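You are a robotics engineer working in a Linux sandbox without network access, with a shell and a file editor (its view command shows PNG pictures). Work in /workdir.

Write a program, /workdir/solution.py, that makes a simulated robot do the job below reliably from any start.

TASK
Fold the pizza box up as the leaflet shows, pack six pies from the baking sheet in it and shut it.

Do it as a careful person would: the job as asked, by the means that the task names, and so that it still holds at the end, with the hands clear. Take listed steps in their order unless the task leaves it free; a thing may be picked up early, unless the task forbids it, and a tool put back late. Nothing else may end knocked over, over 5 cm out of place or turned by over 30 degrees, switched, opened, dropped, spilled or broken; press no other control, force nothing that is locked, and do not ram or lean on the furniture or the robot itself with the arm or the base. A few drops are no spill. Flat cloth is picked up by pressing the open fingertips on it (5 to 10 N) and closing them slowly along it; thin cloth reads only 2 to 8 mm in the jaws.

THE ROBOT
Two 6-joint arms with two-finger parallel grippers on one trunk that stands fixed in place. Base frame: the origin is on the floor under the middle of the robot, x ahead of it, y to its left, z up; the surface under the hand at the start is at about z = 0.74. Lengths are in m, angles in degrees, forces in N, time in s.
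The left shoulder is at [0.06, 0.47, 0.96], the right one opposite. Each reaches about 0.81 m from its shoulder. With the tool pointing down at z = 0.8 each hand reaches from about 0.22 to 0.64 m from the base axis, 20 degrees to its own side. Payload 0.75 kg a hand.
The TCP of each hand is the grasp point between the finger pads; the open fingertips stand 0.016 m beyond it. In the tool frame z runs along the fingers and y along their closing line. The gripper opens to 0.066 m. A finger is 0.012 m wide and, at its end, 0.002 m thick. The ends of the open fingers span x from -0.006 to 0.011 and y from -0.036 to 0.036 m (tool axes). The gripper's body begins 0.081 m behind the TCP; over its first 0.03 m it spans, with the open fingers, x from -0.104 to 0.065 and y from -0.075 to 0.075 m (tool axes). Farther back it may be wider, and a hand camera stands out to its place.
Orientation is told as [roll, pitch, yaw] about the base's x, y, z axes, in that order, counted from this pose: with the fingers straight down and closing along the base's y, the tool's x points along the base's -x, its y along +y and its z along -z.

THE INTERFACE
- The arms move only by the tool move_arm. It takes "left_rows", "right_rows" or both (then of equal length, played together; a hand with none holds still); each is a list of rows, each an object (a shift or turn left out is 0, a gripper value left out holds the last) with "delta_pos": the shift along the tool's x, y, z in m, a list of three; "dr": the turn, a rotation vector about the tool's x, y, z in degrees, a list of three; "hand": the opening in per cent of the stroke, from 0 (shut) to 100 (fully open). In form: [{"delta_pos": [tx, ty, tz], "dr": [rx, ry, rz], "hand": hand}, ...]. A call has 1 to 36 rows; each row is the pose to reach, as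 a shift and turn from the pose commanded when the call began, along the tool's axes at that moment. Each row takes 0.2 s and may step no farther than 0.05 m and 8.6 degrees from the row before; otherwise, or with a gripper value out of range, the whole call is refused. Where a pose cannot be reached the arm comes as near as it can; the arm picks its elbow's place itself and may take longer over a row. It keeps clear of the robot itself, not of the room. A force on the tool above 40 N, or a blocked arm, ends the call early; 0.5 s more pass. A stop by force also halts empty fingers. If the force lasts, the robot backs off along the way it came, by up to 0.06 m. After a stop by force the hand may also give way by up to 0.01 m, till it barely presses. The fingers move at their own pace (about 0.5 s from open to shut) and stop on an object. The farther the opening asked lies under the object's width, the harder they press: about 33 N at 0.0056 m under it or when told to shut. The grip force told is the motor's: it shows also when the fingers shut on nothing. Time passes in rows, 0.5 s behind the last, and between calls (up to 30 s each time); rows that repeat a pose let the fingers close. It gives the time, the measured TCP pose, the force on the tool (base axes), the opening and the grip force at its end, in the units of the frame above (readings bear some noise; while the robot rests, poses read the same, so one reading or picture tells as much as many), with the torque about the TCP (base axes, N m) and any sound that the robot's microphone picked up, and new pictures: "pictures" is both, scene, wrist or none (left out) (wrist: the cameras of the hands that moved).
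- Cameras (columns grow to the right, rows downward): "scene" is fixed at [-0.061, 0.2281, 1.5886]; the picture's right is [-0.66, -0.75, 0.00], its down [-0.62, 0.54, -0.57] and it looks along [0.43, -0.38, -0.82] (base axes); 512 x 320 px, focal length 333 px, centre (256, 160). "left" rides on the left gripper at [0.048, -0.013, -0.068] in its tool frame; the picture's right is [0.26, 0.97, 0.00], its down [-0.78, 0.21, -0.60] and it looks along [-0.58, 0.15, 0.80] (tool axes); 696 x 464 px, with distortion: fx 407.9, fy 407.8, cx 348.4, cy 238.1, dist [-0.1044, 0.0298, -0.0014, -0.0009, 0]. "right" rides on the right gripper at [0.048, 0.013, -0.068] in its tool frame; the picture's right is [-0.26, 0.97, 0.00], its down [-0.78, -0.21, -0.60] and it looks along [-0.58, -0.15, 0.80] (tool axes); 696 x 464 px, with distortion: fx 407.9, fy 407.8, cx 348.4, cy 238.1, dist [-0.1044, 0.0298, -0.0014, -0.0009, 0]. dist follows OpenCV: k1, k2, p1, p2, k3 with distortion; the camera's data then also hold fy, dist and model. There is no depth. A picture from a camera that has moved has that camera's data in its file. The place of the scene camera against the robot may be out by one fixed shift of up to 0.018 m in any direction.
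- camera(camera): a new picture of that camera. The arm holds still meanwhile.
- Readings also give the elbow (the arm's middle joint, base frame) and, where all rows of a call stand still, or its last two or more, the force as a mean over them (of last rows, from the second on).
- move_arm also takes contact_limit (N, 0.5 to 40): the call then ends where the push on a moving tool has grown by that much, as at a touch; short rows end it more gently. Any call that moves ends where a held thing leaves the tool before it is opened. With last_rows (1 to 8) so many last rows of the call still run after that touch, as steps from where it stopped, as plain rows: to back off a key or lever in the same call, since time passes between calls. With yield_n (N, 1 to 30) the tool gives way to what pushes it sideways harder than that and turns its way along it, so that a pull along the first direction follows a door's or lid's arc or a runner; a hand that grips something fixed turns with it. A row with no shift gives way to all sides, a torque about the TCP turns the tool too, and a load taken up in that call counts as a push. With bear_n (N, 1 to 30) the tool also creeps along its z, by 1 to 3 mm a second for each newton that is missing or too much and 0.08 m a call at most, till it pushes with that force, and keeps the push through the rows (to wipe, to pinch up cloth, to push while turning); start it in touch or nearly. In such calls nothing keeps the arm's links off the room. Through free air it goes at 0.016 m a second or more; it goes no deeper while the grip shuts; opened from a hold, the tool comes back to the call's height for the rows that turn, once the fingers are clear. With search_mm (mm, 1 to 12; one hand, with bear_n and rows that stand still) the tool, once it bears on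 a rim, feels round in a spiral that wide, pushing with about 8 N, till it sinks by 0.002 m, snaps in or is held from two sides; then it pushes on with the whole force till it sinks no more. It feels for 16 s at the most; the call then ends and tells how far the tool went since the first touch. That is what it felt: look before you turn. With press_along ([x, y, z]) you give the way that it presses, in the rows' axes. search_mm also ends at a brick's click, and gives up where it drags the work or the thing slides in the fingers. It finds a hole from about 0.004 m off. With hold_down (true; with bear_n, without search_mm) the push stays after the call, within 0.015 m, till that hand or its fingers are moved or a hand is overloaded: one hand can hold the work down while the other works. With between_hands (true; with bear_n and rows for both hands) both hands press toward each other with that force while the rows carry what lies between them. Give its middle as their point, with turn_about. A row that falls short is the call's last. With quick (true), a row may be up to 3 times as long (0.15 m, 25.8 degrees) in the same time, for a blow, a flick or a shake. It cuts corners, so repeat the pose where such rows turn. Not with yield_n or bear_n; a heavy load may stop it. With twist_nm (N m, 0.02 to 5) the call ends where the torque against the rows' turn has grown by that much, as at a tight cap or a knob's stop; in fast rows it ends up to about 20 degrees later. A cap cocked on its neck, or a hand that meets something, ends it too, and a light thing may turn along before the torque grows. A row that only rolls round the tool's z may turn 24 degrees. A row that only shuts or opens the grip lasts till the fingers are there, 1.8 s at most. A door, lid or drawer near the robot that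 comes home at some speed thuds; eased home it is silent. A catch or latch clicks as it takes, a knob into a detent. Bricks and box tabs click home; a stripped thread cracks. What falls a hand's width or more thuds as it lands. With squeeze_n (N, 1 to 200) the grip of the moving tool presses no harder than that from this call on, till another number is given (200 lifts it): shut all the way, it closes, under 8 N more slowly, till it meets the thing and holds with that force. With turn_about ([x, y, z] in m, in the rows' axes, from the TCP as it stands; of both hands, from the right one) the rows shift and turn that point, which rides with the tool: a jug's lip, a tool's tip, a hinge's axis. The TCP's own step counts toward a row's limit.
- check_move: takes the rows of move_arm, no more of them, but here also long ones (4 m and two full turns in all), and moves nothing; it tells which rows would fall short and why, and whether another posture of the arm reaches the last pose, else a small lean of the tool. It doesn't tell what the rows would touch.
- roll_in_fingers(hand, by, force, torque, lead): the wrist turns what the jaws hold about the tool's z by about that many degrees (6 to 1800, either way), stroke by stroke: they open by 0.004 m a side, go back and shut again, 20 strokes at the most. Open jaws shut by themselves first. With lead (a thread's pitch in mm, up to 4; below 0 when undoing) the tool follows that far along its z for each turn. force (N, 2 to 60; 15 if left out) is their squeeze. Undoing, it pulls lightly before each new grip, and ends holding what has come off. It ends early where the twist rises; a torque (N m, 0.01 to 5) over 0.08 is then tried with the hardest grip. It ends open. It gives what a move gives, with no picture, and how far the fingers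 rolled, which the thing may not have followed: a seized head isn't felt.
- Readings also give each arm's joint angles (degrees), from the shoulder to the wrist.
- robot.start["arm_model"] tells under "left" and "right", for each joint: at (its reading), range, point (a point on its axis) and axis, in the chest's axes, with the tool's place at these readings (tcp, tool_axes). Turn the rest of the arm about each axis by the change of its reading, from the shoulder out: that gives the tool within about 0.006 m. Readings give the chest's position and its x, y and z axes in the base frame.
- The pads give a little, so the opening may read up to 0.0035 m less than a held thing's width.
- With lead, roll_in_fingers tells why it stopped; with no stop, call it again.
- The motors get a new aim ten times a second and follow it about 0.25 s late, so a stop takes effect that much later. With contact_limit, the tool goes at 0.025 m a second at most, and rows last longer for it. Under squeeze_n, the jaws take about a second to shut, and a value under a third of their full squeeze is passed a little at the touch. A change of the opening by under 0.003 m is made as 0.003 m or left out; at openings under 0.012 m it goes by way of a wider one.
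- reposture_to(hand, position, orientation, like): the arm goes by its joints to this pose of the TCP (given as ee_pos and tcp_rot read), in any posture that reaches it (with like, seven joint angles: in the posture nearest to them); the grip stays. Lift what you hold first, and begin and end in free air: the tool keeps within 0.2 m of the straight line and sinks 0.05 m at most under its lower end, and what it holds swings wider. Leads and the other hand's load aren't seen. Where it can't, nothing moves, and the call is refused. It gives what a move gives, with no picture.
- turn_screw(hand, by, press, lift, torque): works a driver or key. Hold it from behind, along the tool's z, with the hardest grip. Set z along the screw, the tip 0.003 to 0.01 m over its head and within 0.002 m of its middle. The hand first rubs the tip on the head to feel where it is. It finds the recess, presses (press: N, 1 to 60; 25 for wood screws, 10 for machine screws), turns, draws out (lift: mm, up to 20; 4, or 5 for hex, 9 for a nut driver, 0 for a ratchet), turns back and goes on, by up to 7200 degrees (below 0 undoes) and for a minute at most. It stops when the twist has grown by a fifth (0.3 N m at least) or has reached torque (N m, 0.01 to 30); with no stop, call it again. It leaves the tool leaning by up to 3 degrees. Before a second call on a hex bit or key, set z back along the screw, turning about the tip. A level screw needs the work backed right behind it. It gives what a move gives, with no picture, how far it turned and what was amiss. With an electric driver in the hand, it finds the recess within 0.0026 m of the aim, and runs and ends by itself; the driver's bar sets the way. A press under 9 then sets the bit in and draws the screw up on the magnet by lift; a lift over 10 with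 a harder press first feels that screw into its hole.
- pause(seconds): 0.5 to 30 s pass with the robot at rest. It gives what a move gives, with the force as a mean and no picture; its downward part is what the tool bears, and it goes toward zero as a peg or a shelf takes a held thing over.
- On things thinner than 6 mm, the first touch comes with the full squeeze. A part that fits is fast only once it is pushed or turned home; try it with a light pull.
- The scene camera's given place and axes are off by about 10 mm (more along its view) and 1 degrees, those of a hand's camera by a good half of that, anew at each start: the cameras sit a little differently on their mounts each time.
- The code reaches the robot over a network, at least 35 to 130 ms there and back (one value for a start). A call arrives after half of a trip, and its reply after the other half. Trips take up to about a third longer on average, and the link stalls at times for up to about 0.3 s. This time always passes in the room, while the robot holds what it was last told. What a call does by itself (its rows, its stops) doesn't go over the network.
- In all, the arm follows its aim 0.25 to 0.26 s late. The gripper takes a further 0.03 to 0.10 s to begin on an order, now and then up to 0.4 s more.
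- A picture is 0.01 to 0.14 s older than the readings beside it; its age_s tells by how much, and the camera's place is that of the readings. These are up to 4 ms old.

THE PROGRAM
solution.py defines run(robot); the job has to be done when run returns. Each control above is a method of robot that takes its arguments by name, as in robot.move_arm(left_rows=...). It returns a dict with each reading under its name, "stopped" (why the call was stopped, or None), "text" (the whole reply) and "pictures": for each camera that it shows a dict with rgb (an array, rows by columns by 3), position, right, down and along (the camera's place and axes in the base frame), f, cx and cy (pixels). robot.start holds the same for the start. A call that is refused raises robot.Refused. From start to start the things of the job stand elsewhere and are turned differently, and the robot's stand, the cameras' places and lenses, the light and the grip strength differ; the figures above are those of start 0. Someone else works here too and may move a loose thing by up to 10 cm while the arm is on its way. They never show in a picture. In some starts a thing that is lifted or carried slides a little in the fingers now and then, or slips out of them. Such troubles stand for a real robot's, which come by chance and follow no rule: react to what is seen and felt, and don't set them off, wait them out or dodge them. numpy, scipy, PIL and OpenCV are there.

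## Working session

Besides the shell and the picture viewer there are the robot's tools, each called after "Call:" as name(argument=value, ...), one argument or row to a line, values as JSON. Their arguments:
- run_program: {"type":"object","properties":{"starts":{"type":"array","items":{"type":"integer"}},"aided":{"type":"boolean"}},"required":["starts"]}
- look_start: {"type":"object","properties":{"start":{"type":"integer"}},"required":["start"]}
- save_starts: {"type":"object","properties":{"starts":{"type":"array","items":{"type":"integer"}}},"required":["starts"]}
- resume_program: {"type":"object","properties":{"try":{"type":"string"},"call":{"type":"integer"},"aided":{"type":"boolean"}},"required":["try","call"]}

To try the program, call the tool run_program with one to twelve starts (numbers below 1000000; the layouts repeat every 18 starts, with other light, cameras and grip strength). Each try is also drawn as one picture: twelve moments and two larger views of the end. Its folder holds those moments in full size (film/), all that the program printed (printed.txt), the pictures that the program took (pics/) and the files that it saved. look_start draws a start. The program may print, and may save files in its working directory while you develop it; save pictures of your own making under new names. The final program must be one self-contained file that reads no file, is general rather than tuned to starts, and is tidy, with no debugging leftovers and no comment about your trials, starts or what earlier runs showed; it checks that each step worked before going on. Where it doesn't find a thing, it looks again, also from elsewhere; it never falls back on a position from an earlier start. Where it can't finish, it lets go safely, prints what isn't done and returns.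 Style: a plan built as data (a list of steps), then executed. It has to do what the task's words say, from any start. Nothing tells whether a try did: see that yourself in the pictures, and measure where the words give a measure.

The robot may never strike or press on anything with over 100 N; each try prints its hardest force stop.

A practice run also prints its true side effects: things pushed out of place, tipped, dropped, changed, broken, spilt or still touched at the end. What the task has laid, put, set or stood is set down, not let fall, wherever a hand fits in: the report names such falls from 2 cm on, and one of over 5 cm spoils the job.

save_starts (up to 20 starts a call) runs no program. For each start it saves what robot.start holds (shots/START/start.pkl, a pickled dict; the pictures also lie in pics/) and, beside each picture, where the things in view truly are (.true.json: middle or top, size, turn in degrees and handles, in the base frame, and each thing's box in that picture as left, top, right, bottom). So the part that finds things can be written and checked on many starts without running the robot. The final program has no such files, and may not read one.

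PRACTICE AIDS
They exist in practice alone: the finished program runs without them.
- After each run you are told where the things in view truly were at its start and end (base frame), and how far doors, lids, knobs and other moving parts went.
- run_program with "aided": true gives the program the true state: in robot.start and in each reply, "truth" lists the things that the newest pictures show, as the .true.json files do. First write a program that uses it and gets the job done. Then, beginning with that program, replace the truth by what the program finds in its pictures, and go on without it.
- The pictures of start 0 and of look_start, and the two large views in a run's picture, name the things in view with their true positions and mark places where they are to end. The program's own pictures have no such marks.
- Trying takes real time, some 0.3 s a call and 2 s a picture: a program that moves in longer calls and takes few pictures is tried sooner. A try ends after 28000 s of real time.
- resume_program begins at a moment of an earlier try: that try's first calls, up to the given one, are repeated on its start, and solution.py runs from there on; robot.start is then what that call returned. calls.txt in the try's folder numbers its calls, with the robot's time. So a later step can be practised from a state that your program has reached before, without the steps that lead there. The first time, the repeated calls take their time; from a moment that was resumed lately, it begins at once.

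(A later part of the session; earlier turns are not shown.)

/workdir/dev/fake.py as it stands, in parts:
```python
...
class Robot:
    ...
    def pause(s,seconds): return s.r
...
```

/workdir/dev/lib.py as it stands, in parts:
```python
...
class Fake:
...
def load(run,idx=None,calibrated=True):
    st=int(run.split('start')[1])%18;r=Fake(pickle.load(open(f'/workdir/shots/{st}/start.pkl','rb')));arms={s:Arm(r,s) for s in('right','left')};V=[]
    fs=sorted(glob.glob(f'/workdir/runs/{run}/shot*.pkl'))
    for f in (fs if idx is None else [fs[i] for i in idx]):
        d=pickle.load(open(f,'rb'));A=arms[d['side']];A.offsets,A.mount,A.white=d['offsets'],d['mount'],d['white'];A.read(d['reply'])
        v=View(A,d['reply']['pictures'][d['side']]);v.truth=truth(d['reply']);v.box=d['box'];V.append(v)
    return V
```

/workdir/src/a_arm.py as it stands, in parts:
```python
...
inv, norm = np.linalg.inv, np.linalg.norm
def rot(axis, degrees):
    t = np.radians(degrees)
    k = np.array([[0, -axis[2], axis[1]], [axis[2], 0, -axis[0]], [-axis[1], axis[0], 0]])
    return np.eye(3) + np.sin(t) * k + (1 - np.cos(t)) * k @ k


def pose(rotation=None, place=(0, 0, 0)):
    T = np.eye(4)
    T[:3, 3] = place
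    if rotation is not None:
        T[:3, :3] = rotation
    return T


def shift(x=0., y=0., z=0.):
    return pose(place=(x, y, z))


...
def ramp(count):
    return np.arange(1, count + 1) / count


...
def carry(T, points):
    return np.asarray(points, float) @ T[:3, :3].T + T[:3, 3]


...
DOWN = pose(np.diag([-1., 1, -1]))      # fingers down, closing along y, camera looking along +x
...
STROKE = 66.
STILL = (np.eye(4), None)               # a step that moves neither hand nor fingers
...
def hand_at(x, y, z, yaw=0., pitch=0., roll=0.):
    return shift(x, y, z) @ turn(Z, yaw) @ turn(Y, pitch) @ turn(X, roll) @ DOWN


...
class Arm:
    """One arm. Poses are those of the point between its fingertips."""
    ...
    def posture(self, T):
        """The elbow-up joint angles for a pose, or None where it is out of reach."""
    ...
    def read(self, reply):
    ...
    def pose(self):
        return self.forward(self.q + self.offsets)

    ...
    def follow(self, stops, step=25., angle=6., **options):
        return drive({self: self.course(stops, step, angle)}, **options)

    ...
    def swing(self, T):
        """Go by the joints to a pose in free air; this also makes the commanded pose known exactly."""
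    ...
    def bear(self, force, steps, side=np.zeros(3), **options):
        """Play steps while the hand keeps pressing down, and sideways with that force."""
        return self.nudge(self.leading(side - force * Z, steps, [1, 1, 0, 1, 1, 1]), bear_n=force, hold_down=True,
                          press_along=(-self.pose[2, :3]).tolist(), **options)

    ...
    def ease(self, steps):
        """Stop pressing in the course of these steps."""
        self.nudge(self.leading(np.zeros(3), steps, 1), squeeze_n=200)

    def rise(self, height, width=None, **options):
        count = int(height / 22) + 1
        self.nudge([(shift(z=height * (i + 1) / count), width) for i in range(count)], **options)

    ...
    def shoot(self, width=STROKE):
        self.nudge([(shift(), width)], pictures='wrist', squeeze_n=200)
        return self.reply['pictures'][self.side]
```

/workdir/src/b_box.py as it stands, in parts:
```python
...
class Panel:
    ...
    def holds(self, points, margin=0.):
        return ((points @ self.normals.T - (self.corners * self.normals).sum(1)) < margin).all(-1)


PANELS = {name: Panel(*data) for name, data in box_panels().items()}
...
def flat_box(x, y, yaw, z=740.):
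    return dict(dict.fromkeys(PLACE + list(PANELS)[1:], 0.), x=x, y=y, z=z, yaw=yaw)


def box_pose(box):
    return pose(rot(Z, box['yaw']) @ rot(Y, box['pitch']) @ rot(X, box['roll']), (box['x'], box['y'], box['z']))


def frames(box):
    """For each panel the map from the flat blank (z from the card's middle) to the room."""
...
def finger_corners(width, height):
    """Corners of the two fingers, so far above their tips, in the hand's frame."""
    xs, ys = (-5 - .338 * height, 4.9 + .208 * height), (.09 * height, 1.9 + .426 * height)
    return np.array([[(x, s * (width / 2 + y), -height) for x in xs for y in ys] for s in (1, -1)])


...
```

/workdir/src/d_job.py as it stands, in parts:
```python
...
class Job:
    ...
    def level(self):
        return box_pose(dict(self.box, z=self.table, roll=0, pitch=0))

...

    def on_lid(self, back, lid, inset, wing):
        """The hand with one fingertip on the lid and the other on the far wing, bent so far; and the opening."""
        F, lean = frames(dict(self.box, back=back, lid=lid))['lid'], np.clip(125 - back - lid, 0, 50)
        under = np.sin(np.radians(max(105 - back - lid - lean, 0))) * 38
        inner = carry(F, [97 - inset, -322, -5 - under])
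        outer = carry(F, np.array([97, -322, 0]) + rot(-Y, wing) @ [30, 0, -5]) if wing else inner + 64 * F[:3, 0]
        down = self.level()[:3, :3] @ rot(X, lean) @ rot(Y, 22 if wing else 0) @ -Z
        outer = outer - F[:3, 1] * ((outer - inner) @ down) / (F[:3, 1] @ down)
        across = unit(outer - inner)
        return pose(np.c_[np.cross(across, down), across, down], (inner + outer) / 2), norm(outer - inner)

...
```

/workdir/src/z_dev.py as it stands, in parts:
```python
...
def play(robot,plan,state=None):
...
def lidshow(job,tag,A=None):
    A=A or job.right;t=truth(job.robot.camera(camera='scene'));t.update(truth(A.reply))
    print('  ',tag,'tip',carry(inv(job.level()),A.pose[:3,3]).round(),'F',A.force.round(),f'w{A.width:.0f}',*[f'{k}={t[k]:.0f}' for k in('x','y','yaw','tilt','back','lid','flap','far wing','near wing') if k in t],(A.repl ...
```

View /workdir/start0/pics/000_scene.png

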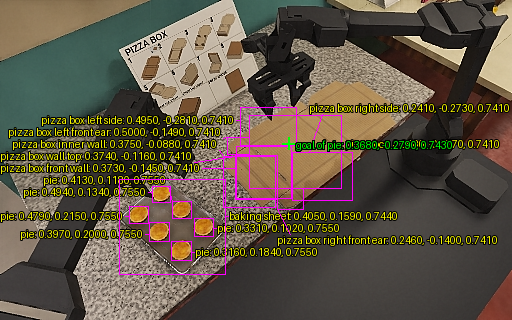

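```bash
cd /workdir; cat runs/062_start0/printed.txt | cut -c1-200; echo; cat runs/064_start0/printed.txt | cut -c1-200; ls runs/062_start0/*.pkl runs/064_start0/*.pkl; cat build.sh; cat dev/lib.py | head -60
```

```text
== pre @ 786
== push_lid [(15, 15, 176), (25, 22, 176), (40, 28, 176)] True @ 787
   (40, 28, 176) tip [   1. -220.  196.] F [ 6. -2. -0.] w0 x=397 y=-237 yaw=0 tilt=0 lid=31 flap=103 far wing=99 near wing=102 
== push_lid [(55, 35, 176), (70, 45, 178)] @ 791
   (70, 45, 178) tip [  1. -53. 211.] F [-4. -3. -1.] w0 x=398 y=-237 yaw=0 tilt=0 back=68 lid=47 flap=103 far wing=99 near wing=102 
== free_box @ 793
== push_lid [(80, 55, 180), (86, 66, 180), (87, 74, 180)] @ 797
   (87, 74, 180) tip [  1.  60. 115.] F [-5. -4.  1.] w0 x=400 y=-240 yaw=1 tilt=0 back=91 lid=70 flap=103 far wing=99 near wing=102 
== push_lid [(87, 79, 180)] @ 799
   (87, 79, 180) tip [-0. 64. 97.] F [ 1. -0.  3.] w0 x=400 y=-240 yaw=1 tilt=0 lid=75 flap=102 far wing=99 near wing=102 
== push_lid [(87, 83, 180)] @ 801
   (87, 83, 180) tip [-0. 67. 85.] F [-2. -3.  2.] w0 x=400 y=-240 yaw=1 tilt=0 lid=79 flap=102 far wing=99 near wing=102 
== push_lid [(89, 88, 180)] @ 803
   (89, 88, 180) tip [-0. 72. 66.] F [-1. -2.  4.] w0 x=400 y=-240 yaw=1 tilt=0 lid=86 flap=102 far wing=99 near wing=102 
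== final @ 805
   4 tip [-1. 72. 53.] F [0. 1. 3.] w0 x=400 y=-240 yaw=1 tilt=0 lid=90 flap=102 far wing=99 near wing=102 
   8 tip [-2. 72. 47.] F [ 1.  1. 14.] w0 x=400 y=-240 yaw=1 tilt=0 lid=91 flap=103 far wing=99 near wing=102 
   eased tip [-5. 69. 48.] F [ 1.  1. -4.] w0 x=400 y=-241 yaw=1 tilt=0 lid=92 flap=102 far wing=99 
   up tip [ -5.  73. 145.] F [ 2.  1. -4.] w0 x=400 y=-241 yaw=1 tilt=0 lid=61 flap=102 far wing=99 near wing=102 
   later tip [ -6.  76. 149.] F [ 2.  3. -2.] w66 x=399 y=-250 yaw=1 tilt=0 lid=55 flap=103 near wing=102 
== end @ 816

== pre @ 699
== swing_lid [(15, 15, 30, 0), (25, 22, 30, 0), (40, 28, 30, 0)] True @ 700
   (40, 28, 30, 0) tip [  97. -214.  182.] F [ 8. -3. -1.] w64 x=397 y=-236 yaw=0 tilt=0 lid=32 flap=100 far wing=47 
== swing_lid [(55, 35, 30, 0), (64, 42, 30, 0)] @ 703
   (64, 42, 30, 0) tip [ 97. -89. 203.] F [-6. -2. -1.] w64 x=397 y=-236 yaw=0 tilt=0 lid=47 flap=100 far wing=47 near wing=96 
== swing_lid [(64, 42, 30, 20), (64, 42, 30, 50)] @ 705
   (64, 42, 30, 50) tip [ 95. -80. 200.] F [ 6.  1. -1.] w59 x=397 y=-236 yaw=0 tilt=0 lid=47 flap=100 far wing=47 near wing=96 
== swing_lid [(66, 44, 32, 75)] @ 707
   (66, 44, 32, 75) tip [ 88. -62. 198.] F [ 4.  0. -1.] w55 x=397 y=-236 yaw=0 tilt=0 lid=51 flap=100 far wing=47 near wing=96 
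== swing_lid [(66, 44, 35, 100)] @ 709
   (66, 44, 35, 100) tip [ 81. -60. 198.] F [11.  3. -0.] w50 x=397 y=-236 yaw=0 tilt=0 lid=52 flap=100 far wing=47 near wing=96 
== swing_lid [(78, 48, 35, 100)] @ 711
   (78, 48, 35, 100) tip [ 77.  -8. 178.] F [-10.  -4.  -0.] w50 x=397 y=-236 yaw=0 tilt=0 lid=58 flap=100 far wing=47 near wing=96 
== swing_lid [(87, 58, 35, 100)] @ 713
   (87, 58, 35, 100) tip [ 84.  29. 148.] F [-14. -12.   8.] w54 x=398 y=-236 yaw=0 tilt=0 lid=68 flap=100 far wing=29 near wing=94 
== swing_lid [(87, 60, 35, 50), (87, 60, 35, 0)] @ 715
   (87, 60, 35, 0) tip [ 93.  25. 142.] F [9. 5. 0.] w63 x=400 y=-234 yaw=1 tilt=0 lid=58 flap=100 far wing=38 near wing=94 
== free_box @ 717
== swing_lid [(88, 75, 35, 0)] @ 721
   (88, 75, 35, 0) tip [ 93.  44. 103.] F [-5. -6.  3.] w64 x=401 y=-232 yaw=1 tilt=0 lid=72 flap=100 far wing=15 near wing=94 
== swing_lid [(88, 82, 35, 0)] @ 723
   (88, 82, 35, 0) tip [94. 51. 84.] F [-0. -0.  4.] w64 x=402 y=-231 yaw=1 tilt=0 lid=79 flap=100 far wing=4 near wing=94 
== swing_lid [(90, 88, 35, 0)] @ 725
   (90, 88, 35, 0) tip [97. 54. 65.] F [ 1. -0.  6.] w64 x=403 y=-231 yaw=1 tilt=4 lid=88 flap=100 far wing=-23 near wing=94 
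== final @ 727
   4 tip [93. 55. 60.] F [2. 0. 5.] w64 x=402 y=-231 yaw=1 tilt=0 lid=90 flap=100 far wing=-17 near wing=94 
   8 tip [93. 55. 60.] F [ 2.  0. 10.] w64 x=402 y=-231 yaw=1 tilt=1 lid=90 far wing=-16 near wing=94 
   eased tip [91. 55. 63.] F [-2. -2. -2.] w64 x=402 y=-231 yaw=1 tilt=0 lid=89 flap=100 far wing=-18 near wing=94 
   up tip [ 88.  57. 151.] F [ 1.  1. -3.] w63 x=403 y=-230 yaw=2 tilt=0 lid=66 flap=100 far wing=-4 near wing=94 
   later tip [ 88.  58. 158.] F [ 1.  1. -2.] w63 x=403 y=-230 yaw=2 tilt=0 lid=65 flap=100 far wing=-4 near wing=94 
== end @ 738
runs/062_start0/log.pkl
runs/062_start0/shot000.pkl
runs/062_start0/state787.pkl
runs/062_start0/state791.pkl
runs/062_start0/state793.pkl
runs/062_start0/state797.pkl
runs/062_start0/state799.pkl
runs/062_start0/state801.pkl
runs/062_start0/state803.pkl
runs/062_start0/state805.pkl
runs/062_start0/state816.pkl
runs/064_start0/log.pkl
runs/064_start0/shot000.pkl
runs/064_start0/state700.pkl
runs/064_start0/state703.pkl
runs/064_start0/state705.pkl
runs/064_start0/state707.pkl
runs/064_start0/state709.pkl
runs/064_start0/state711.pkl
runs/064_start0/state713.pkl
runs/064_start0/state715.pkl
runs/064_start0/state717.pkl
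runs/064_start0/state721.pkl
runs/064_start0/state723.pkl
runs/064_start0/state725.pkl
runs/064_start0/state727.pkl
runs/064_start0/state738.pkl
#!/bin/sh
# build.sh [experiment.py] : solution.py with the development helpers
cd /workdir; cat src/[a-y]_*.py src/z_dev.py "$@" > solution.py; python3 -c "import ast;ast.parse(open('solution.py').read())"
import pickle,sys,glob,time,json
for f in sorted(glob.glob('/workdir/src/[a-y]_*.py')): exec(compile(open(f).read(),f,'exec'))
np.set_printoptions(suppress=True,linewidth=200,precision=1)
class Fake:
    def __init__(s,start): s.start=start
def draw(v,box,reach=3,scale=1):
    im=v.rgb.astype(np.uint8).copy();im[v.hidden>0]=(im[v.hidden>0]*.6+[0,30,60]).astype(np.uint8)
    im=cv2.resize(im,None,fx=scale,fy=scale,interpolation=cv2.INTER_AREA)
    n,f,p,nn,b=v.edges(box)
    for u,k in zip(p,b): cv2.circle(im,tuple(np.round(u*scale).astype(int).tolist()),1,[(0,0,255),(0,255,0),(255,0,255),(255,255,0)][int(k)],-1)
    for u in v.matches(box,reach)[2]: im[int(round(u[1]*scale))%im.shape[0],int(round(u[0]*scale))%im.shape[1]]=(255,255,255)
    return im
def sheet(ims,name,cols=3):
    ims=list(ims)+[ims[0]*0]*(-len(ims)%cols)
    cv2.imwrite('/workdir/pics/'+name,np.vstack([np.hstack(ims[i:i+cols]) for i in range(0,len(ims),cols)])[...,::-1])
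BP=np.load('/workdir/dev/boxposes.npy')*[1000,1000,1]
exec(open('/workdir/src/z_dev.py').read().split('SHOTS=')[0])
def load(run,idx=None,calibrated=True):
    st=int(run.split('start')[1])%18;r=Fake(pickle.load(open(f'/workdir/shots/{st}/start.pkl','rb')));arms={s:Arm(r,s) for s in('right','left')};V=[]
    fs=sorted(glob.glob(f'/workdir/runs/{run}/shot*.pkl'))
    for f in (fs if idx is None else [fs[i] for i in idx]):
        d=pickle.load(open(f,'rb'));A=arms[d['side']];A.offsets,A.mount,A.white=d['offsets'],d['mount'],d['white'];A.read(d['reply'])
        v=View(A,d['reply']['pictures'][d['side']]);v.truth=truth(d['reply']);v.box=d['box'];V.append(v)
    return V
```

```bash
cd /workdir; cat > exp/e1.py <<'E'
def final(job):
    A=job.right
    for f in (4,8):
        A.bear(f,[STILL]*6);lidshow(job,f)
    for _ in range(6): job.robot.pause(seconds=30)
    lidshow(job,'held')
    A.ease([(shift(z=10*t),None) for t in ramp(5)]);lidshow(job,'eased')
    A.rise(100);lidshow(job,'up');job.robot.pause(seconds=20);A.shoot(0);lidshow(job,'later')
def run(robot):
    global VERBOSE,QUIET
    VERBOSE=60
    play(robot,[(final,)],'/workdir/runs/062_start0/state805.pkl')
E
./build.sh exp/e1.py
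```

```text
(no output)
```

Call:
resume_program(
  try="062_start0",
  call=805,
  aided=true,
)

```text
start 0: the program ran to its end; ended at 1937 s after 18 calls; force stops 0; side effects: none; picture: runs/066_start0/film.png
truly, at the start (base frame, m): pizza box middle [0.368, -0.277, 0.741], turned 178.0 degrees; pie middle [0.316, 0.184, 0.755], turned -74.0 degrees; pizza box inside top [0.368, -0.279, 0.743], turned 178.0 degrees; pie middle [0.413, 0.118, 0.755], turned 138.0 degrees; pie middle [0.479, 0.215, 0.755], turned -148.0 degrees; pie middle [0.331, 0.102, 0.755], turned 175.0 degrees; pie middle [0.494, 0.134, 0.755], turned 101.0 degrees; pie middle [0.397, 0.2, 0.755], turned -111.0 degrees; baking sheet middle [0.405, 0.159, 0.744], turned 101.0 degrees; pizza box front wall middle [0.373, -0.145, 0.741], turned to -0.0 degrees (shut 90.0, open 0.0); pizza box wall top middle [0.374, -0.116, 0.741], turned to -0.0 degrees (shut 90.0, open 0.0); pizza box right front ear middle [0.246, -0.14, 0.741], turned to -0.0 degrees (shut 90.0, open 0.0); pizza box inner wall middle [0.375, -0.088, 0.741], turned to 0.0 degrees (shut 90.0, open 0.0); pizza box right side middle [0.241, -0.273, 0.741], turned to 0.0 degrees (shut 90.0, open 0.0); pizza box left front ear middle [0.5, -0.149, 0.741], turned to -0.0 degrees (shut 90.0, open 0.0); pizza box left side middle [0.495, -0.281, 0.741], turned to 0.0 degrees (shut 90.0, open 0.0)
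truly, at the end (base frame, m): pizza box middle [0.4, -0.24, 0.741], turned -179.0 degrees; pie middle [0.316, 0.184, 0.755], turned -74.0 degrees; pizza box inside top [0.4, -0.242, 0.743], turned -179.0 degrees; pie middle [0.413, 0.118, 0.755], turned 138.0 degrees; pie middle [0.479, 0.215, 0.755], turned -148.0 degrees; pie middle [0.331, 0.102, 0.755], turned 175.0 degrees; pie middle [0.494, 0.134, 0.755], turned 101.0 degrees; pie middle [0.397, 0.2, 0.755], turned -111.0 degrees; pizza box lid flap middle [0.399, -0.175, 0.882], turned to 102.3 degrees (shut 90.0, open 0.0); pizza box wall top middle [0.398, -0.137, 0.793], turned to 82.0 degrees (shut 90.0, open 0.0); pizza box lid middle [0.4, -0.267, 0.847], turned to 63.9 degrees (shut 90.0, open 0.0); pizza box inner wall middle [0.398, -0.141, 0.768], turned to 97.1 degrees (shut 90.0, open 0.0); pizza box front wall middle [0.398, -0.134, 0.767], turned to 89.5 degrees (shut 90.0, open 0.0); pizza box right lid wing middle [0.307, -0.255, 0.832], turned to 102.1 degrees (shut 90.0, open 0.0); pizza box left lid wing middle [0.494, -0.252, 0.832], turned to 98.9 degrees (shut 90.0, open 0.0); pizza box right side middle [0.298, -0.242, 0.767], turned to 90.4 degrees (shut 90.0, open 0.0)
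truly, parts that move: pizza box front wall turns from 90 (shut) to 0 (open) degrees: -0 at the start, -0 to 89.5 on the way, 89.5 at the end; pizza box wall top turns from 90 (shut) to 0 (open) degrees: -0 at the start, -0 to 82 on the way, 82 at the end; pizza box right front ear turns from 90 (shut) to 0 (open) degrees: -0 at the start, -0 to -0 on the way, -0 at the end; pizza box inner wall turns from 90 (shut) to 0 (open) degrees: 0 at the start, 0 to 97.5 on the way, 97.1 at the end; pizza box right side turns from 90 (shut) to 0 (open) degrees: 0 at the start, 0 to 90.5 on the way, 90.4 at the end; pizza box left front ear turns from 90 (shut) to 0 (open) degrees: -0 at the start, -0 to -0 on the way, -0 at the end; pizza box left side turns from 90 (shut) to 0 (open) degrees: 0 at the start, 0 to 91.5 on the way, 91.5 at the end; pizza box lid flap turns from 90 (shut) to 0 (open) degrees: 103.1 at the start, 102.3 to 105.7 on the way, 102.3 at the end
== final @ 805
   4 tip [-1. 72. 53.] F [-0.  0.  3.] w0 x=400 y=-240 yaw=1 tilt=0 lid=90 flap=102 far wing=99 near wing=102 
   8 tip [-2. 72. 47.] F [-0. -1. 13.] w0 x=400 y=-240 yaw=1 tilt=0 lid=91 flap=103 far wing=99 near wing=102 
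   held tip [-2. 72. 47.] F [-0. -1. 13.] w0 x=400 y=-240 yaw=1 tilt=0 lid=91 flap=103 far wing=99 near wing=102 
   eased tip [-5. 70. 47.] F [ 1.  0. -3.] w0 x=400 y=-241 yaw=1 tilt=0 lid=92 flap=102 far wing=99 
   up tip [ -5.  73. 144.] F [ 1.  0. -4.] w0 x=400 y=-240 yaw=1 tilt=0 lid=64 flap=102 far wing=99 near wing=102 
   later tip [ -4.  75. 150.] F [ 2.  1. -2.] w0 x=400 y=-240 yaw=1 tilt=0 lid=64 flap=102 far wing=99 near wing=102 
== end @ 823
```

```bash
cd /workdir
cat > dev/t5.py <<'E'
from lib import *
r=Fake(pickle.load(open('/workdir/shots/0/start.pkl','rb')));A=Arm(r,'right')
box=flat_box(397,-236,0)
def on_lid(back,lid,x,s,swing,tilt):
    F,lean=frames(dict(box,back=back,lid=lid))['lid'],np.clip(120-back-lid,0,50)
    under=np.sin(np.radians(max(105-back-lid-lean,0)))*(203-s)
    hand=box_pose(box)[:3,:3]@rot(X,lean)@rot(Y,tilt)@rot(Z,swing-90)@DOWN[:3,:3]
    return pose(hand,carry(F,[x,-157.3-s,-5-under]))@shift(y=STROKE/2)
def contact(back,lid,T):
    F=inv(frames(dict(box,back=back,lid=lid))['lid'])@T
    out=[]
    for k in (0,1):
        P=[]
        for h in np.arange(0,80,1.):
            c=finger_corners(66,h)[k];P+=list(c)+[(c[0]+c[1])/2,(c[0]+c[2])/2,(c[2]+c[3])/2,(c[1]+c[3])/2]
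        P=np.array(P);Q=carry(F,P);out.append((P,Q))
    P,Q=out[0]
    rr=np.hypot(Q[:,0]-97,Q[:,2]);ok=PANELS['far wing'].holds(np.c_[97+rr,Q[:,1],0*rr])
    th=np.where(ok,np.degrees(np.arctan2(Q[:,2],Q[:,0]-97)+np.arcsin(np.clip(1.5/rr,0,1))),-99);i=th.argmax()
    Pi,Qi=out[1];on=(Qi[:,1]>-360)&(Qi[:,0]<98)
    return f"theta {th[i]:.0f} r {rr[i]:.0f} s {-157.3-Q[i,1]:.0f} h {-P[i,2]:.0f} | outer tip x {Q[:4,0].min():.0f} d {Q[:4,2].mean():.0f} s {-157.3-Q[:4,1].mean():.0f} | inner d {Qi[on,2].max() if on.any() else 99:.1f}"
if __name__=='__main__':
  for st in [(15,15,70,165,0,0),(40,28,80,150,0,0),(60,40,92,135,0,0),(60,40,95,135,25,0),(60,40,95,135,45,0),(60,40,95,135,50,2),(60,40,94,135,56,5),(60,40,90,135,64,8),(60,40,85,135,70,10),(60,40,80,135,72,10),(60,40,78,135,72,10),(74,46,80,132,72,10),(82,52,80,120,72,10),(87,58,80,110,72,10),(87,58,88,110,60,10)]:
    T=on_lid(*st);q=A.posture(T)
    print(st,contact(*st[:2],T),None if q is None else q.round())
E
cd dev; python3 t5.py
```

```text
(15, 15, 70, 165, 0, 0) theta -12 r 42 s 180 h 17 | outer tip x 136 d -21 s 165 | inner d -1.1 [-29.  46.  79.  42.  86.  46.]
(40, 28, 80, 150, 0, 0) theta -99 r 50 s 148 h 0 | outer tip x 146 d -5 s 150 | inner d -0.7 [-17.  31.  87.  47.  84.  58.]
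(60, 40, 92, 135, 0, 0) theta -99 r 62 s 132 h 0 | outer tip x 158 d -5 s 135 | inner d -0.8 [ 5. 24. 83. 21. 72. 89.]
(60, 40, 95, 135, 25, 0) theta -99 r 62 s 147 h 0 | outer tip x 153 d 19 s 149 | inner d -1.2 [ 7. 24. 82. 21. 73. 66.]
(60, 40, 95, 135, 45, 0) theta -99 r 58 s 157 h 0 | outer tip x 138 d 36 s 159 | inner d -2.0 [ 8. 23. 82. 21. 72. 47.]
(60, 40, 95, 135, 50, 2) theta -99 r 58 s 157 h 0 | outer tip x 134 d 40 s 159 | inner d -2.3 [ 8. 25. 81. 21. 75. 42.]
(60, 40, 94, 135, 56, 5) theta -99 r 56 s 158 h 0 | outer tip x 127 d 45 s 160 | inner d -2.8 [ 9. 26. 78. 21. 79. 37.]
(60, 40, 90, 135, 64, 8) theta -99 r 54 s 160 h 0 | outer tip x 114 d 49 s 162 | inner d -3.4 [ 9. 27. 77. 21. 82. 29.]
(60, 40, 85, 135, 70, 10) theta -99 r 52 s 161 h 0 | outer tip x 103 d 51 s 163 | inner d -3.9 [ 9. 27. 77. 21. 84. 24.]
(60, 40, 80, 135, 72, 10) theta -99 r 51 s 162 h 0 | outer tip x 95 d 52 s 164 | inner d -4.1 [ 9. 26. 79. 21. 83. 21.]
(60, 40, 78, 135, 72, 10) theta 84 r 43 s 180 h 19 | outer tip x 93 d 52 s 164 | inner d -4.1 [ 9. 25. 80. 21. 83. 21.]
(74, 46, 80, 132, 72, 10) theta 81 r 43 s 178 h 20 | outer tip x 95 d 52 s 161 | inner d -4.1 [24. 34. 67.  4. 88. 41.]
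(82, 52, 80, 120, 72, 10) theta 96 r 26 s 186 h 28 | outer tip x 95 d 43 s 162 | inner d -4.5 [26. 37. 66.  4. 86. 43.]
(87, 58, 80, 110, 72, 10) theta 244 r 1 s 193 h 45 | outer tip x 95 d 34 s 160 | inner d -4.8 [27. 40. 66.  5. 83. 44.]
(87, 58, 88, 110, 60, 10) theta 62 r 38 s 156 h 0 | outer tip x 116 d 33 s 154 | inner d -4.2 [26. 43. 61.  4. 85. 56.]
```

```bash
cd /workdir/dev; sed -i 's/-5-under/-3-under/' t5.py; cat > t6.py <<'E'
from t5 import *
for st in [(60,40,94,124,0,0),(60,40,96,124,45,4),(60,40,96,124,52,8),(60,40,90,124,55,8),(60,40,80,124,55,8),(60,40,70,124,55,8),(60,40,62,124,55,8),(60,40,59,124,55,8),(74,46,59,124,55,8),(82,52,59,118,55,8),(87,58,59,110,55,8),(87,58,59,100,55,12),(87,58,80,110,55,8)]:
    T=on_lid(*st);q=A.posture(T)
    print(st,contact(*st[:2],T),None if q is None else q.round())
E
python3 t6.py
```

```text
(60, 40, 94, 124, 0, 0) theta -99 r 63 s 121 h 0 | outer tip x 160 d -3 s 124 | inner d 1.2 [ 5. 25. 83. 21. 71. 88.]
(60, 40, 96, 124, 45, 4) theta -99 r 61 s 143 h 0 | outer tip x 139 d 40 s 145 | inner d -0.1 [ 8. 27. 79. 21. 76. 47.]
(60, 40, 96, 124, 52, 8) theta -99 r 61 s 143 h 0 | outer tip x 132 d 46 s 145 | inner d -0.7 [ 8. 30. 75. 21. 81. 40.]
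(60, 40, 90, 124, 55, 8) theta -99 r 56 s 145 h 0 | outer tip x 124 d 47 s 147 | inner d -0.8 [ 9. 28. 77. 21. 80. 37.]
(60, 40, 80, 124, 55, 8) theta 69 r 43 s 174 h 26 | outer tip x 114 d 47 s 147 | inner d -0.8 [ 9. 27. 80. 21. 79. 37.]
(60, 40, 70, 124, 55, 8) theta 83 r 43 s 165 h 17 | outer tip x 104 d 47 s 147 | inner d -0.8 [ 9. 25. 83. 21. 78. 37.]
(60, 40, 62, 124, 55, 8) theta 94 r 43 s 164 h 16 | outer tip x 96 d 47 s 147 | inner d -0.8 [ 9. 23. 86. 21. 77. 37.]
(60, 40, 59, 124, 55, 8) theta 98 r 37 s 182 h 35 | outer tip x 93 d 47 s 147 | inner d -0.8 [ 9. 23. 87. 22. 77. 37.]
(74, 46, 59, 124, 55, 8) theta 98 r 37 s 182 h 35 | outer tip x 93 d 47 s 147 | inner d -0.8 [24. 30. 76.  3. 82. 58.]
(82, 52, 59, 118, 55, 8) theta 105 r 19 s 188 h 40 | outer tip x 93 d 40 s 152 | inner d -1.4 [27. 33. 74.  4. 80. 61.]
(87, 58, 59, 110, 55, 8) theta 195 r 4 s 188 h 46 | outer tip x 93 d 33 s 152 | inner d -1.8 [28. 36. 74.  4. 78. 62.]
(87, 58, 59, 100, 55, 12) theta 216 r 1 s 178 h 49 | outer tip x 92 d 35 s 140 | inner d -2.1 [26. 38. 71.  5. 81. 60.]
(87, 58, 80, 110, 55, 8) theta 66 r 37 s 154 h 0 | outer tip x 114 d 33 s 152 | inner d -1.8 [27. 40. 67.  4. 81. 61.]
```

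```bash
cd /workdir; python3 - <<'E'
s=open('src/d_job.py').read()
a=s.index("    def on_lid(self");
s=s[:a]+'''    def on_lid(self, back, lid, x, along, swing, tilt):
        """The open hand with one fingertip on the lid's outside, swung about it so far toward the wing."""
        F, lean = frames(dict(self.box, back=back, lid=lid))['lid'], np.clip(120 - back - lid, 0, 50)
        under = np.sin(np.radians(max(105 - back - lid - lean, 0))) * (203 - along)
        hand = self.level()[:3, :3] @ rot(X, lean) @ rot(Y, tilt) @ rot(Z, swing - 90) @ DOWN[:3, :3]
        return pose(hand, carry(F, [x, -157.3 - along, -3 - under])) @ shift(y=STROKE / 2)

    def swing_lid(self, stops, start=False):
        arm = self.right
        if start:
            arm.swing(self.on_lid(*stops[0]) @ shift(z=-90))
        else:
            stops = [self.last] + stops
        dense = [before + (np.array(after) - before) * t for before, after in zip(stops, stops[1:]) for t in ramp(6)]
        arm.follow([(self.on_lid(*stop), STROKE, None) for stop in stops[:1] + dense], step=10, angle=4, squeeze_n=200)
        self.last = stops[-1]
        lidshow(self, stops[-1])     # DEV
'''
open('src/d_job.py','w').write(s)
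E
cat > exp/e1.py <<'E'
def final(job):
    A=job.right
    for f in (4,8):
        A.bear(f,[STILL]*6);lidshow(job,f)
    A.ease([(shift(z=10*t),None) for t in ramp(5)]);lidshow(job,'eased')
    A.rise(100);lidshow(job,'up');job.robot.pause(seconds=30);A.shoot(0);lidshow(job,'later')
def pre(job):
    job.right.swing(hand_at(400,-560,1050,-60))
def up(job):
    job.right.rise(90);job.right.shoot();lidshow(job,'up')
def run(robot):
    global VERBOSE,QUIET
    VERBOSE=60
    S=lambda *a:('swing_lid',list(a))
    play(robot,[(pre,),('swing_lid',[(15,15,70,165,0,0),(25,22,70,165,0,0),(40,28,80,150,0,0)],True),S((60,40,94,120,0,0)),S((60,40,96,118,45,6),(60,40,96,118,53,14)),
    S((60,40,78,118,55,14)),S((60,40,60,118,55,14)),S((74,46,60,118,55,14)),S((82,52,60,112,55,14)),S((87,58,62,108,55,14)),S((87,59,85,108,55,14)),(up,),('free_box',),
    ('push_lid',[(87,50,180),(87,66,180)],True),('push_lid',[(87,78,180)]),('push_lid',[(89,88,180)]),(final,)],'/workdir/runs/063_start0/state699.pkl')
E
./build.sh exp/e1.py
```

```text
(no output)
```

Call:
resume_program(
  try="063_start0",
  call=699,
  aided=true,
)

```text
start 0: the program ran to its end; ended at 1579 s after 46 calls; force stops 1, the hardest at 40 N; side effects: none; picture: runs/067_start0/film.png
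truly, at the start (base frame, m): pizza box middle [0.368, -0.277, 0.741], turned 178.0 degrees; pie middle [0.316, 0.184, 0.755], turned -74.0 degrees; pizza box inside top [0.368, -0.279, 0.743], turned 178.0 degrees; pie middle [0.413, 0.118, 0.755], turned 138.0 degrees; pie middle [0.479, 0.215, 0.755], turned -148.0 degrees; pie middle [0.331, 0.102, 0.755], turned 175.0 degrees; pie middle [0.494, 0.134, 0.755], turned 101.0 degrees; pie middle [0.397, 0.2, 0.755], turned -111.0 degrees; baking sheet middle [0.405, 0.159, 0.744], turned 101.0 degrees; pizza box front wall middle [0.373, -0.145, 0.741], turned to -0.0 degrees (shut 90.0, open 0.0); pizza box wall top middle [0.374, -0.116, 0.741], turned to -0.0 degrees (shut 90.0, open 0.0); pizza box right front ear middle [0.246, -0.14, 0.741], turned to -0.0 degrees (shut 90.0, open 0.0); pizza box inner wall middle [0.375, -0.088, 0.741], turned to 0.0 degrees (shut 90.0, open 0.0); pizza box right side middle [0.241, -0.273, 0.741], turned to 0.0 degrees (shut 90.0, open 0.0); pizza box left front ear middle [0.5, -0.149, 0.741], turned to -0.0 degrees (shut 90.0, open 0.0); pizza box left side middle [0.495, -0.281, 0.741], turned to 0.0 degrees (shut 90.0, open 0.0)
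truly, at the end (base frame, m): pizza box middle [0.396, -0.226, 0.741], turned -171.0 degrees; pie middle [0.316, 0.184, 0.755], turned -74.0 degrees; pizza box inside top [0.397, -0.228, 0.743], turned -171.0 degrees; pie middle [0.413, 0.118, 0.755], turned 138.0 degrees; pie middle [0.479, 0.215, 0.755], turned -148.0 degrees; pie middle [0.331, 0.102, 0.755], turned 175.0 degrees; pie middle [0.494, 0.134, 0.755], turned 101.0 degrees; pie middle [0.397, 0.2, 0.755], turned -111.0 degrees; pizza box wall top middle [0.381, -0.124, 0.793], turned to 81.5 degrees (shut 90.0, open 0.0); pizza box inner wall middle [0.382, -0.128, 0.768], turned to 97.6 degrees (shut 90.0, open 0.0); pizza box front wall middle [0.381, -0.121, 0.767], turned to 89.5 degrees (shut 90.0, open 0.0); pizza box left side middle [0.496, -0.211, 0.767], turned to 91.5 degrees (shut 90.0, open 0.0); pizza box right side middle [0.296, -0.241, 0.767], turned to 90.8 degrees (shut 90.0, open 0.0); pizza box left back ear middle [0.484, -0.318, 0.766], turned to 87.8 degrees (shut 90.0, open 0.0); pizza box right back ear middle [0.34, -0.339, 0.767], turned to 89.5 degrees (shut 90.0, open 0.0); pizza box back wall middle [0.416, -0.355, 0.751], turned to 22.3 degrees (shut 90.0, open 0.0)
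truly, parts that move: pizza box front wall turns from 90 (shut) to 0 (open) degrees: -0 at the start, -0 to 89.5 on the way, 89.5 at the end; pizza box wall top turns from 90 (shut) to 0 (open) degrees: -0 at the start, -0 to 81.5 on the way, 81.5 at the end; pizza box right front ear turns from 90 (shut) to 0 (open) degrees: -0 at the start, -0 to -0 on the way, -0 at the end; pizza box inner wall turns from 90 (shut) to 0 (open) degrees: 0 at the start, 0 to 97.6 on the way, 97.6 at the end; pizza box right side turns from 90 (shut) to 0 (open) degrees: 0 at the start, 0 to 91.5 on the way, 90.8 at the end; pizza box left front ear turns from 90 (shut) to 0 (open) degrees: -0 at the start, -0 to -0 on the way, -0 at the end; pizza box left side turns from 90 (shut) to 0 (open) degrees: 0 at the start, 0 to 91.5 on the way, 91.5 at the end; pizza box lid flap turns from 90 (shut) to 0 (open) degrees: 100.3 at the start, 99.9 to 100.3 on the way, 99.9 at the end
aw=0 tilt=0 lid=44 flap=100 far wing=47 near wing=96 
== swing_lid [(60, 40, 96, 118, 45, 6), (60, 40, 96, 118, 53, 14)] @ 705
   (60, 40, 96, 118, 53, 14) tip [115. -90. 163.] F [-8. -1. -1.] w66 x=397 y=-236 yaw=0 tilt=0 lid=45 flap=100 far wing=47 near wing=96 
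== swing_lid [(60, 40, 78, 118, 55, 14)] @ 707
   (60, 40, 78, 118, 55, 14) tip [ 98. -90. 166.] F [12.  1.  0.] w66 x=397 y=-236 yaw=0 tilt=1 lid=45 flap=100 far wing=47 near wing=96 
== swing_lid [(60, 40, 60, 118, 55, 14)] @ 709
   (60, 40, 60, 118, 55, 14) tip [ 84. -94. 171.] F [14. -1.  4.] w66 x=396 y=-238 yaw=-1 tilt=4 lid=57 flap=100 far wing=45 near wing=96 
== swing_lid [(74, 46, 60, 118, 55, 14)] @ 711
   (74, 46, 60, 118, 55, 14) tip [ 89. -56. 149.] F [-4. -7.  3.] w66 x=395 y=-238 yaw=-1 tilt=3 lid=66 flap=100 far wing=47 near wing=96 
== swing_lid [(82, 52, 60, 112, 55, 14)] @ 713
   (82, 52, 60, 112, 55, 14) tip [ 98. -52. 139.] F [  7. -10.  17.] w66 x=394 y=-237 yaw=0 tilt=0 lid=66 flap=100 far wing=40 near wing=96 
== swing_lid [(87, 58, 62, 108, 55, 14)] @ 715
   # 716 stopped in row 7 (right hand): the force on the tool passed 
   (87, 58, 62, 108, 55, 14) tip [ 98. -50. 139.] F [-0. -0.  4.] w66 x=394 y=-237 yaw=0 tilt=0 lid=65 flap=100 far wing=40 near wing=97  the force on the tool passed 
== swing_lid [(87, 59, 85, 108, 55, 14)] @ 717
   (87, 59, 85, 108, 55, 14) tip [119. -19. 137.] F [-14. -14.  23.] w66 x=404 y=-223 yaw=6 tilt=0 lid=65 flap=100 far wing=25 near wing=99 
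== up @ 719
   up tip [108.   6. 201.] F [-7. -4. -3.] w66 x=399 y=-232 yaw=1 tilt=0 back=72 lid=51 flap=100 far wing=37 near wing=96 
== free_box @ 722
== push_lid [(87, 50, 180), (87, 66, 180)] True @ 726
   (87, 66, 180) tip [  0.  50. 137.] F [-4. -4. -0.] w0 x=396 y=-226 yaw=9 tilt=0 back=22 lid=28 far wing=38 near wing=96 
== push_lid [(87, 78, 180)] @ 730
   (87, 78, 180) tip [  1.  63. 103.] F [1. 1. 4.] w0 x=396 y=-226 yaw=9 tilt=0 back=22 
== push_lid [(89, 88, 180)] @ 732
   (89, 88, 180) tip [-0. 70. 64.] F [1. 0. 3.] w0 x=396 y=-226 yaw=9 tilt=0 back=22 
== final @ 734
   4 tip [-3. 69. 50.] F [2. 1. 2.] w0 x=396 y=-226 yaw=9 tilt=0 back=22 
   8 tip [-5. 67. 29.] F [1. 1. 2.] w0 x=396 y=-226 yaw=9 tilt=0 back=22 lid=28 
   eased tip [-7. 65. 30.] F [ 0.  0. -4.] w0 x=396 y=-226 yaw=9 tilt=0 back=22 lid=28 
   up tip [ -8.  67. 130.] F [ 1.  1. -4.] w0 x=396 y=-226 yaw=9 tilt=0 back=22 lid=28 
   later tip [ -7.  69. 136.] F [ 1.  1. -1.] w0 x=396 y=-226 yaw=9 tilt=0 back=22 
== end @ 745
```

View /workdir/runs/067_start0/film.png

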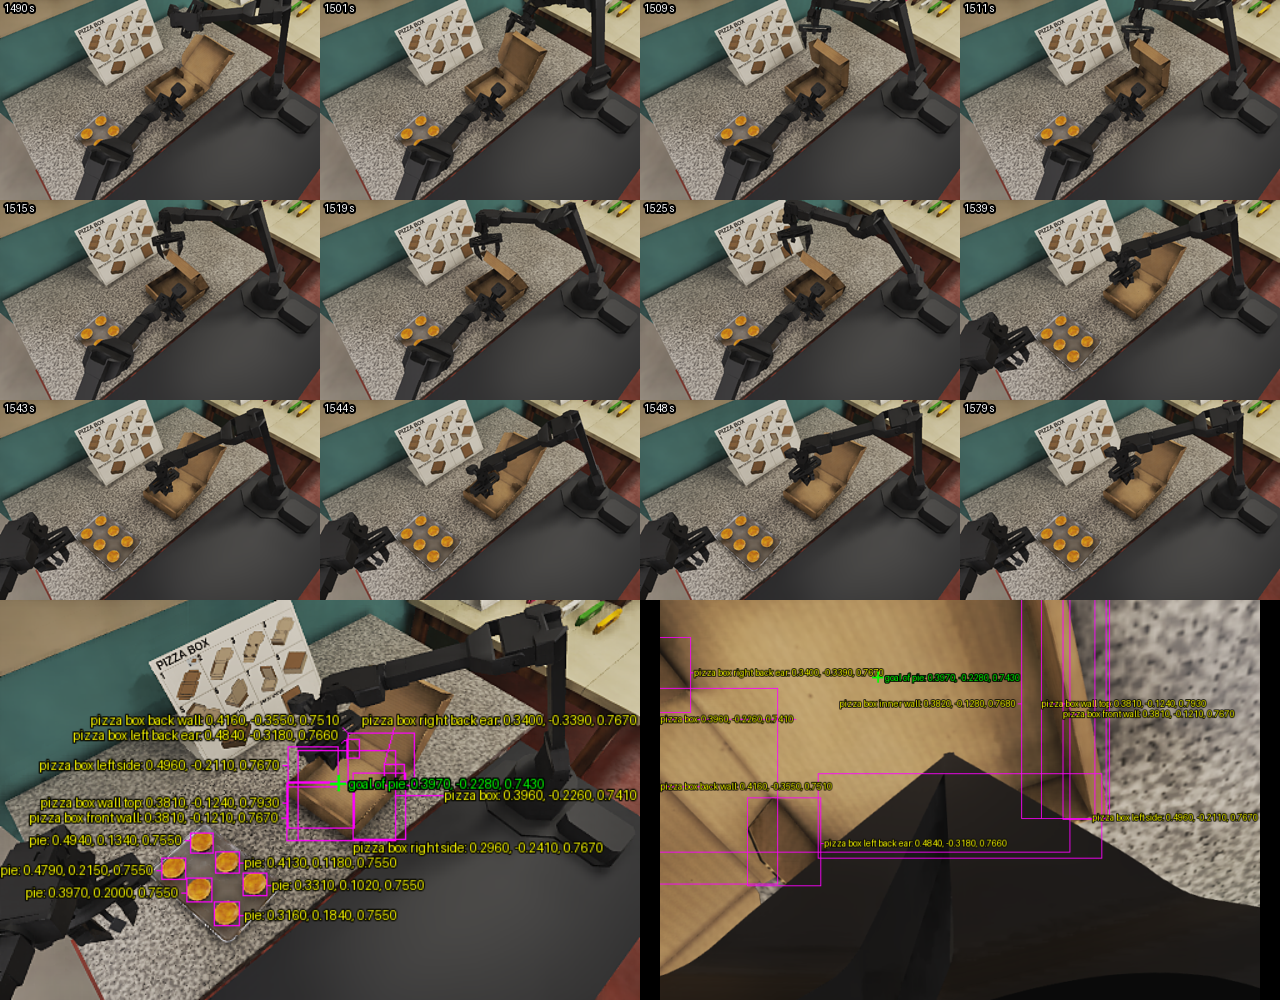

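```bash
cd /workdir; head -8 runs/067_start0/printed.txt | cut -c1-200; ls runs/067_start0/pics | head -40
```

```text
== pre @ 699
== swing_lid [(15, 15, 70, 165, 0, 0), (25, 22, 70, 165, 0, 0), (40, 28, 80, 150, 0, 0)] True @ 700
   (40, 28, 80, 150, 0, 0) tip [ 111. -207.  169.] F [ 9. -3. -2.] w66 x=397 y=-236 yaw=0 tilt=0 back=37 lid=33 flap=100 far wing=47 
== swing_lid [(60, 40, 94, 120, 0, 0)] @ 703
   (60, 40, 94, 120, 0, 0) tip [ 126. -115.  163.] F [-7. -2.  0.] w66 x=397 y=-236 yaw=0 tilt=0 lid=44 flap=100 far wing=47 near wing=96 
== swing_lid [(60, 40, 96, 118, 45, 6), (60, 40, 96, 118, 53, 14)] @ 705
   (60, 40, 96, 118, 53, 14) tip [115. -90. 163.] F [-8. -1. -1.] w66 x=397 y=-236 yaw=0 tilt=0 lid=45 flap=100 far wing=47 near wing=96 
== swing_lid [(60, 40, 78, 118, 55, 14)] @ 707
776_scene.json
776_scene.png
780_scene.json
780_scene.png
782_scene.json
782_scene.png
784_scene.json
784_scene.png
786_scene.json
786_scene.png
788_scene.json
788_scene.png
790_scene.json
790_scene.png
792_scene.json
792_scene.png
794_scene.json
794_scene.png
796_scene.json
796_scene.png
798_right.json
798_right.png
799_scene.json
799_scene.png
807_scene.json
807_scene.png
809_scene.json
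809_scene.png
811_scene.json
811_scene.png
813_scene.json
813_scene.png
815_scene.json
815_scene.png
817_scene.json
817_scene.png
819_scene.json
819_scene.png
821_right.json
821_right.png
```

```bash
cd /workdir/runs/067_start0; ls film; python3 - <<'E'
import cv2,numpy as np,glob
fs=sorted(glob.glob('film/*'))
ims=[cv2.imread(f) for f in fs]
print(ims[0].shape)
ims=[cv2.imread(f'pics/{n}_scene.png') for n in (782,784,786,788,790,792)]
cr=[cv2.resize(i[10:190,220:380],None,fx=2.6,fy=2.6,interpolation=cv2.INTER_CUBIC) for i in ims]
cv2.imwrite('/workdir/pics/a.png',np.vstack([np.hstack(cr[:3]),np.hstack(cr[3:])]))
E
```

```text
00_1490s.png
01_1501s.png
02_1509s.png
03_1511s.png
04_1515s.png
05_1519s.png
06_1525s.png
07_1539s.png
08_1543s.png
09_1544s.png
10_1548s.png
11_1579s.png
(400, 640, 3)
```

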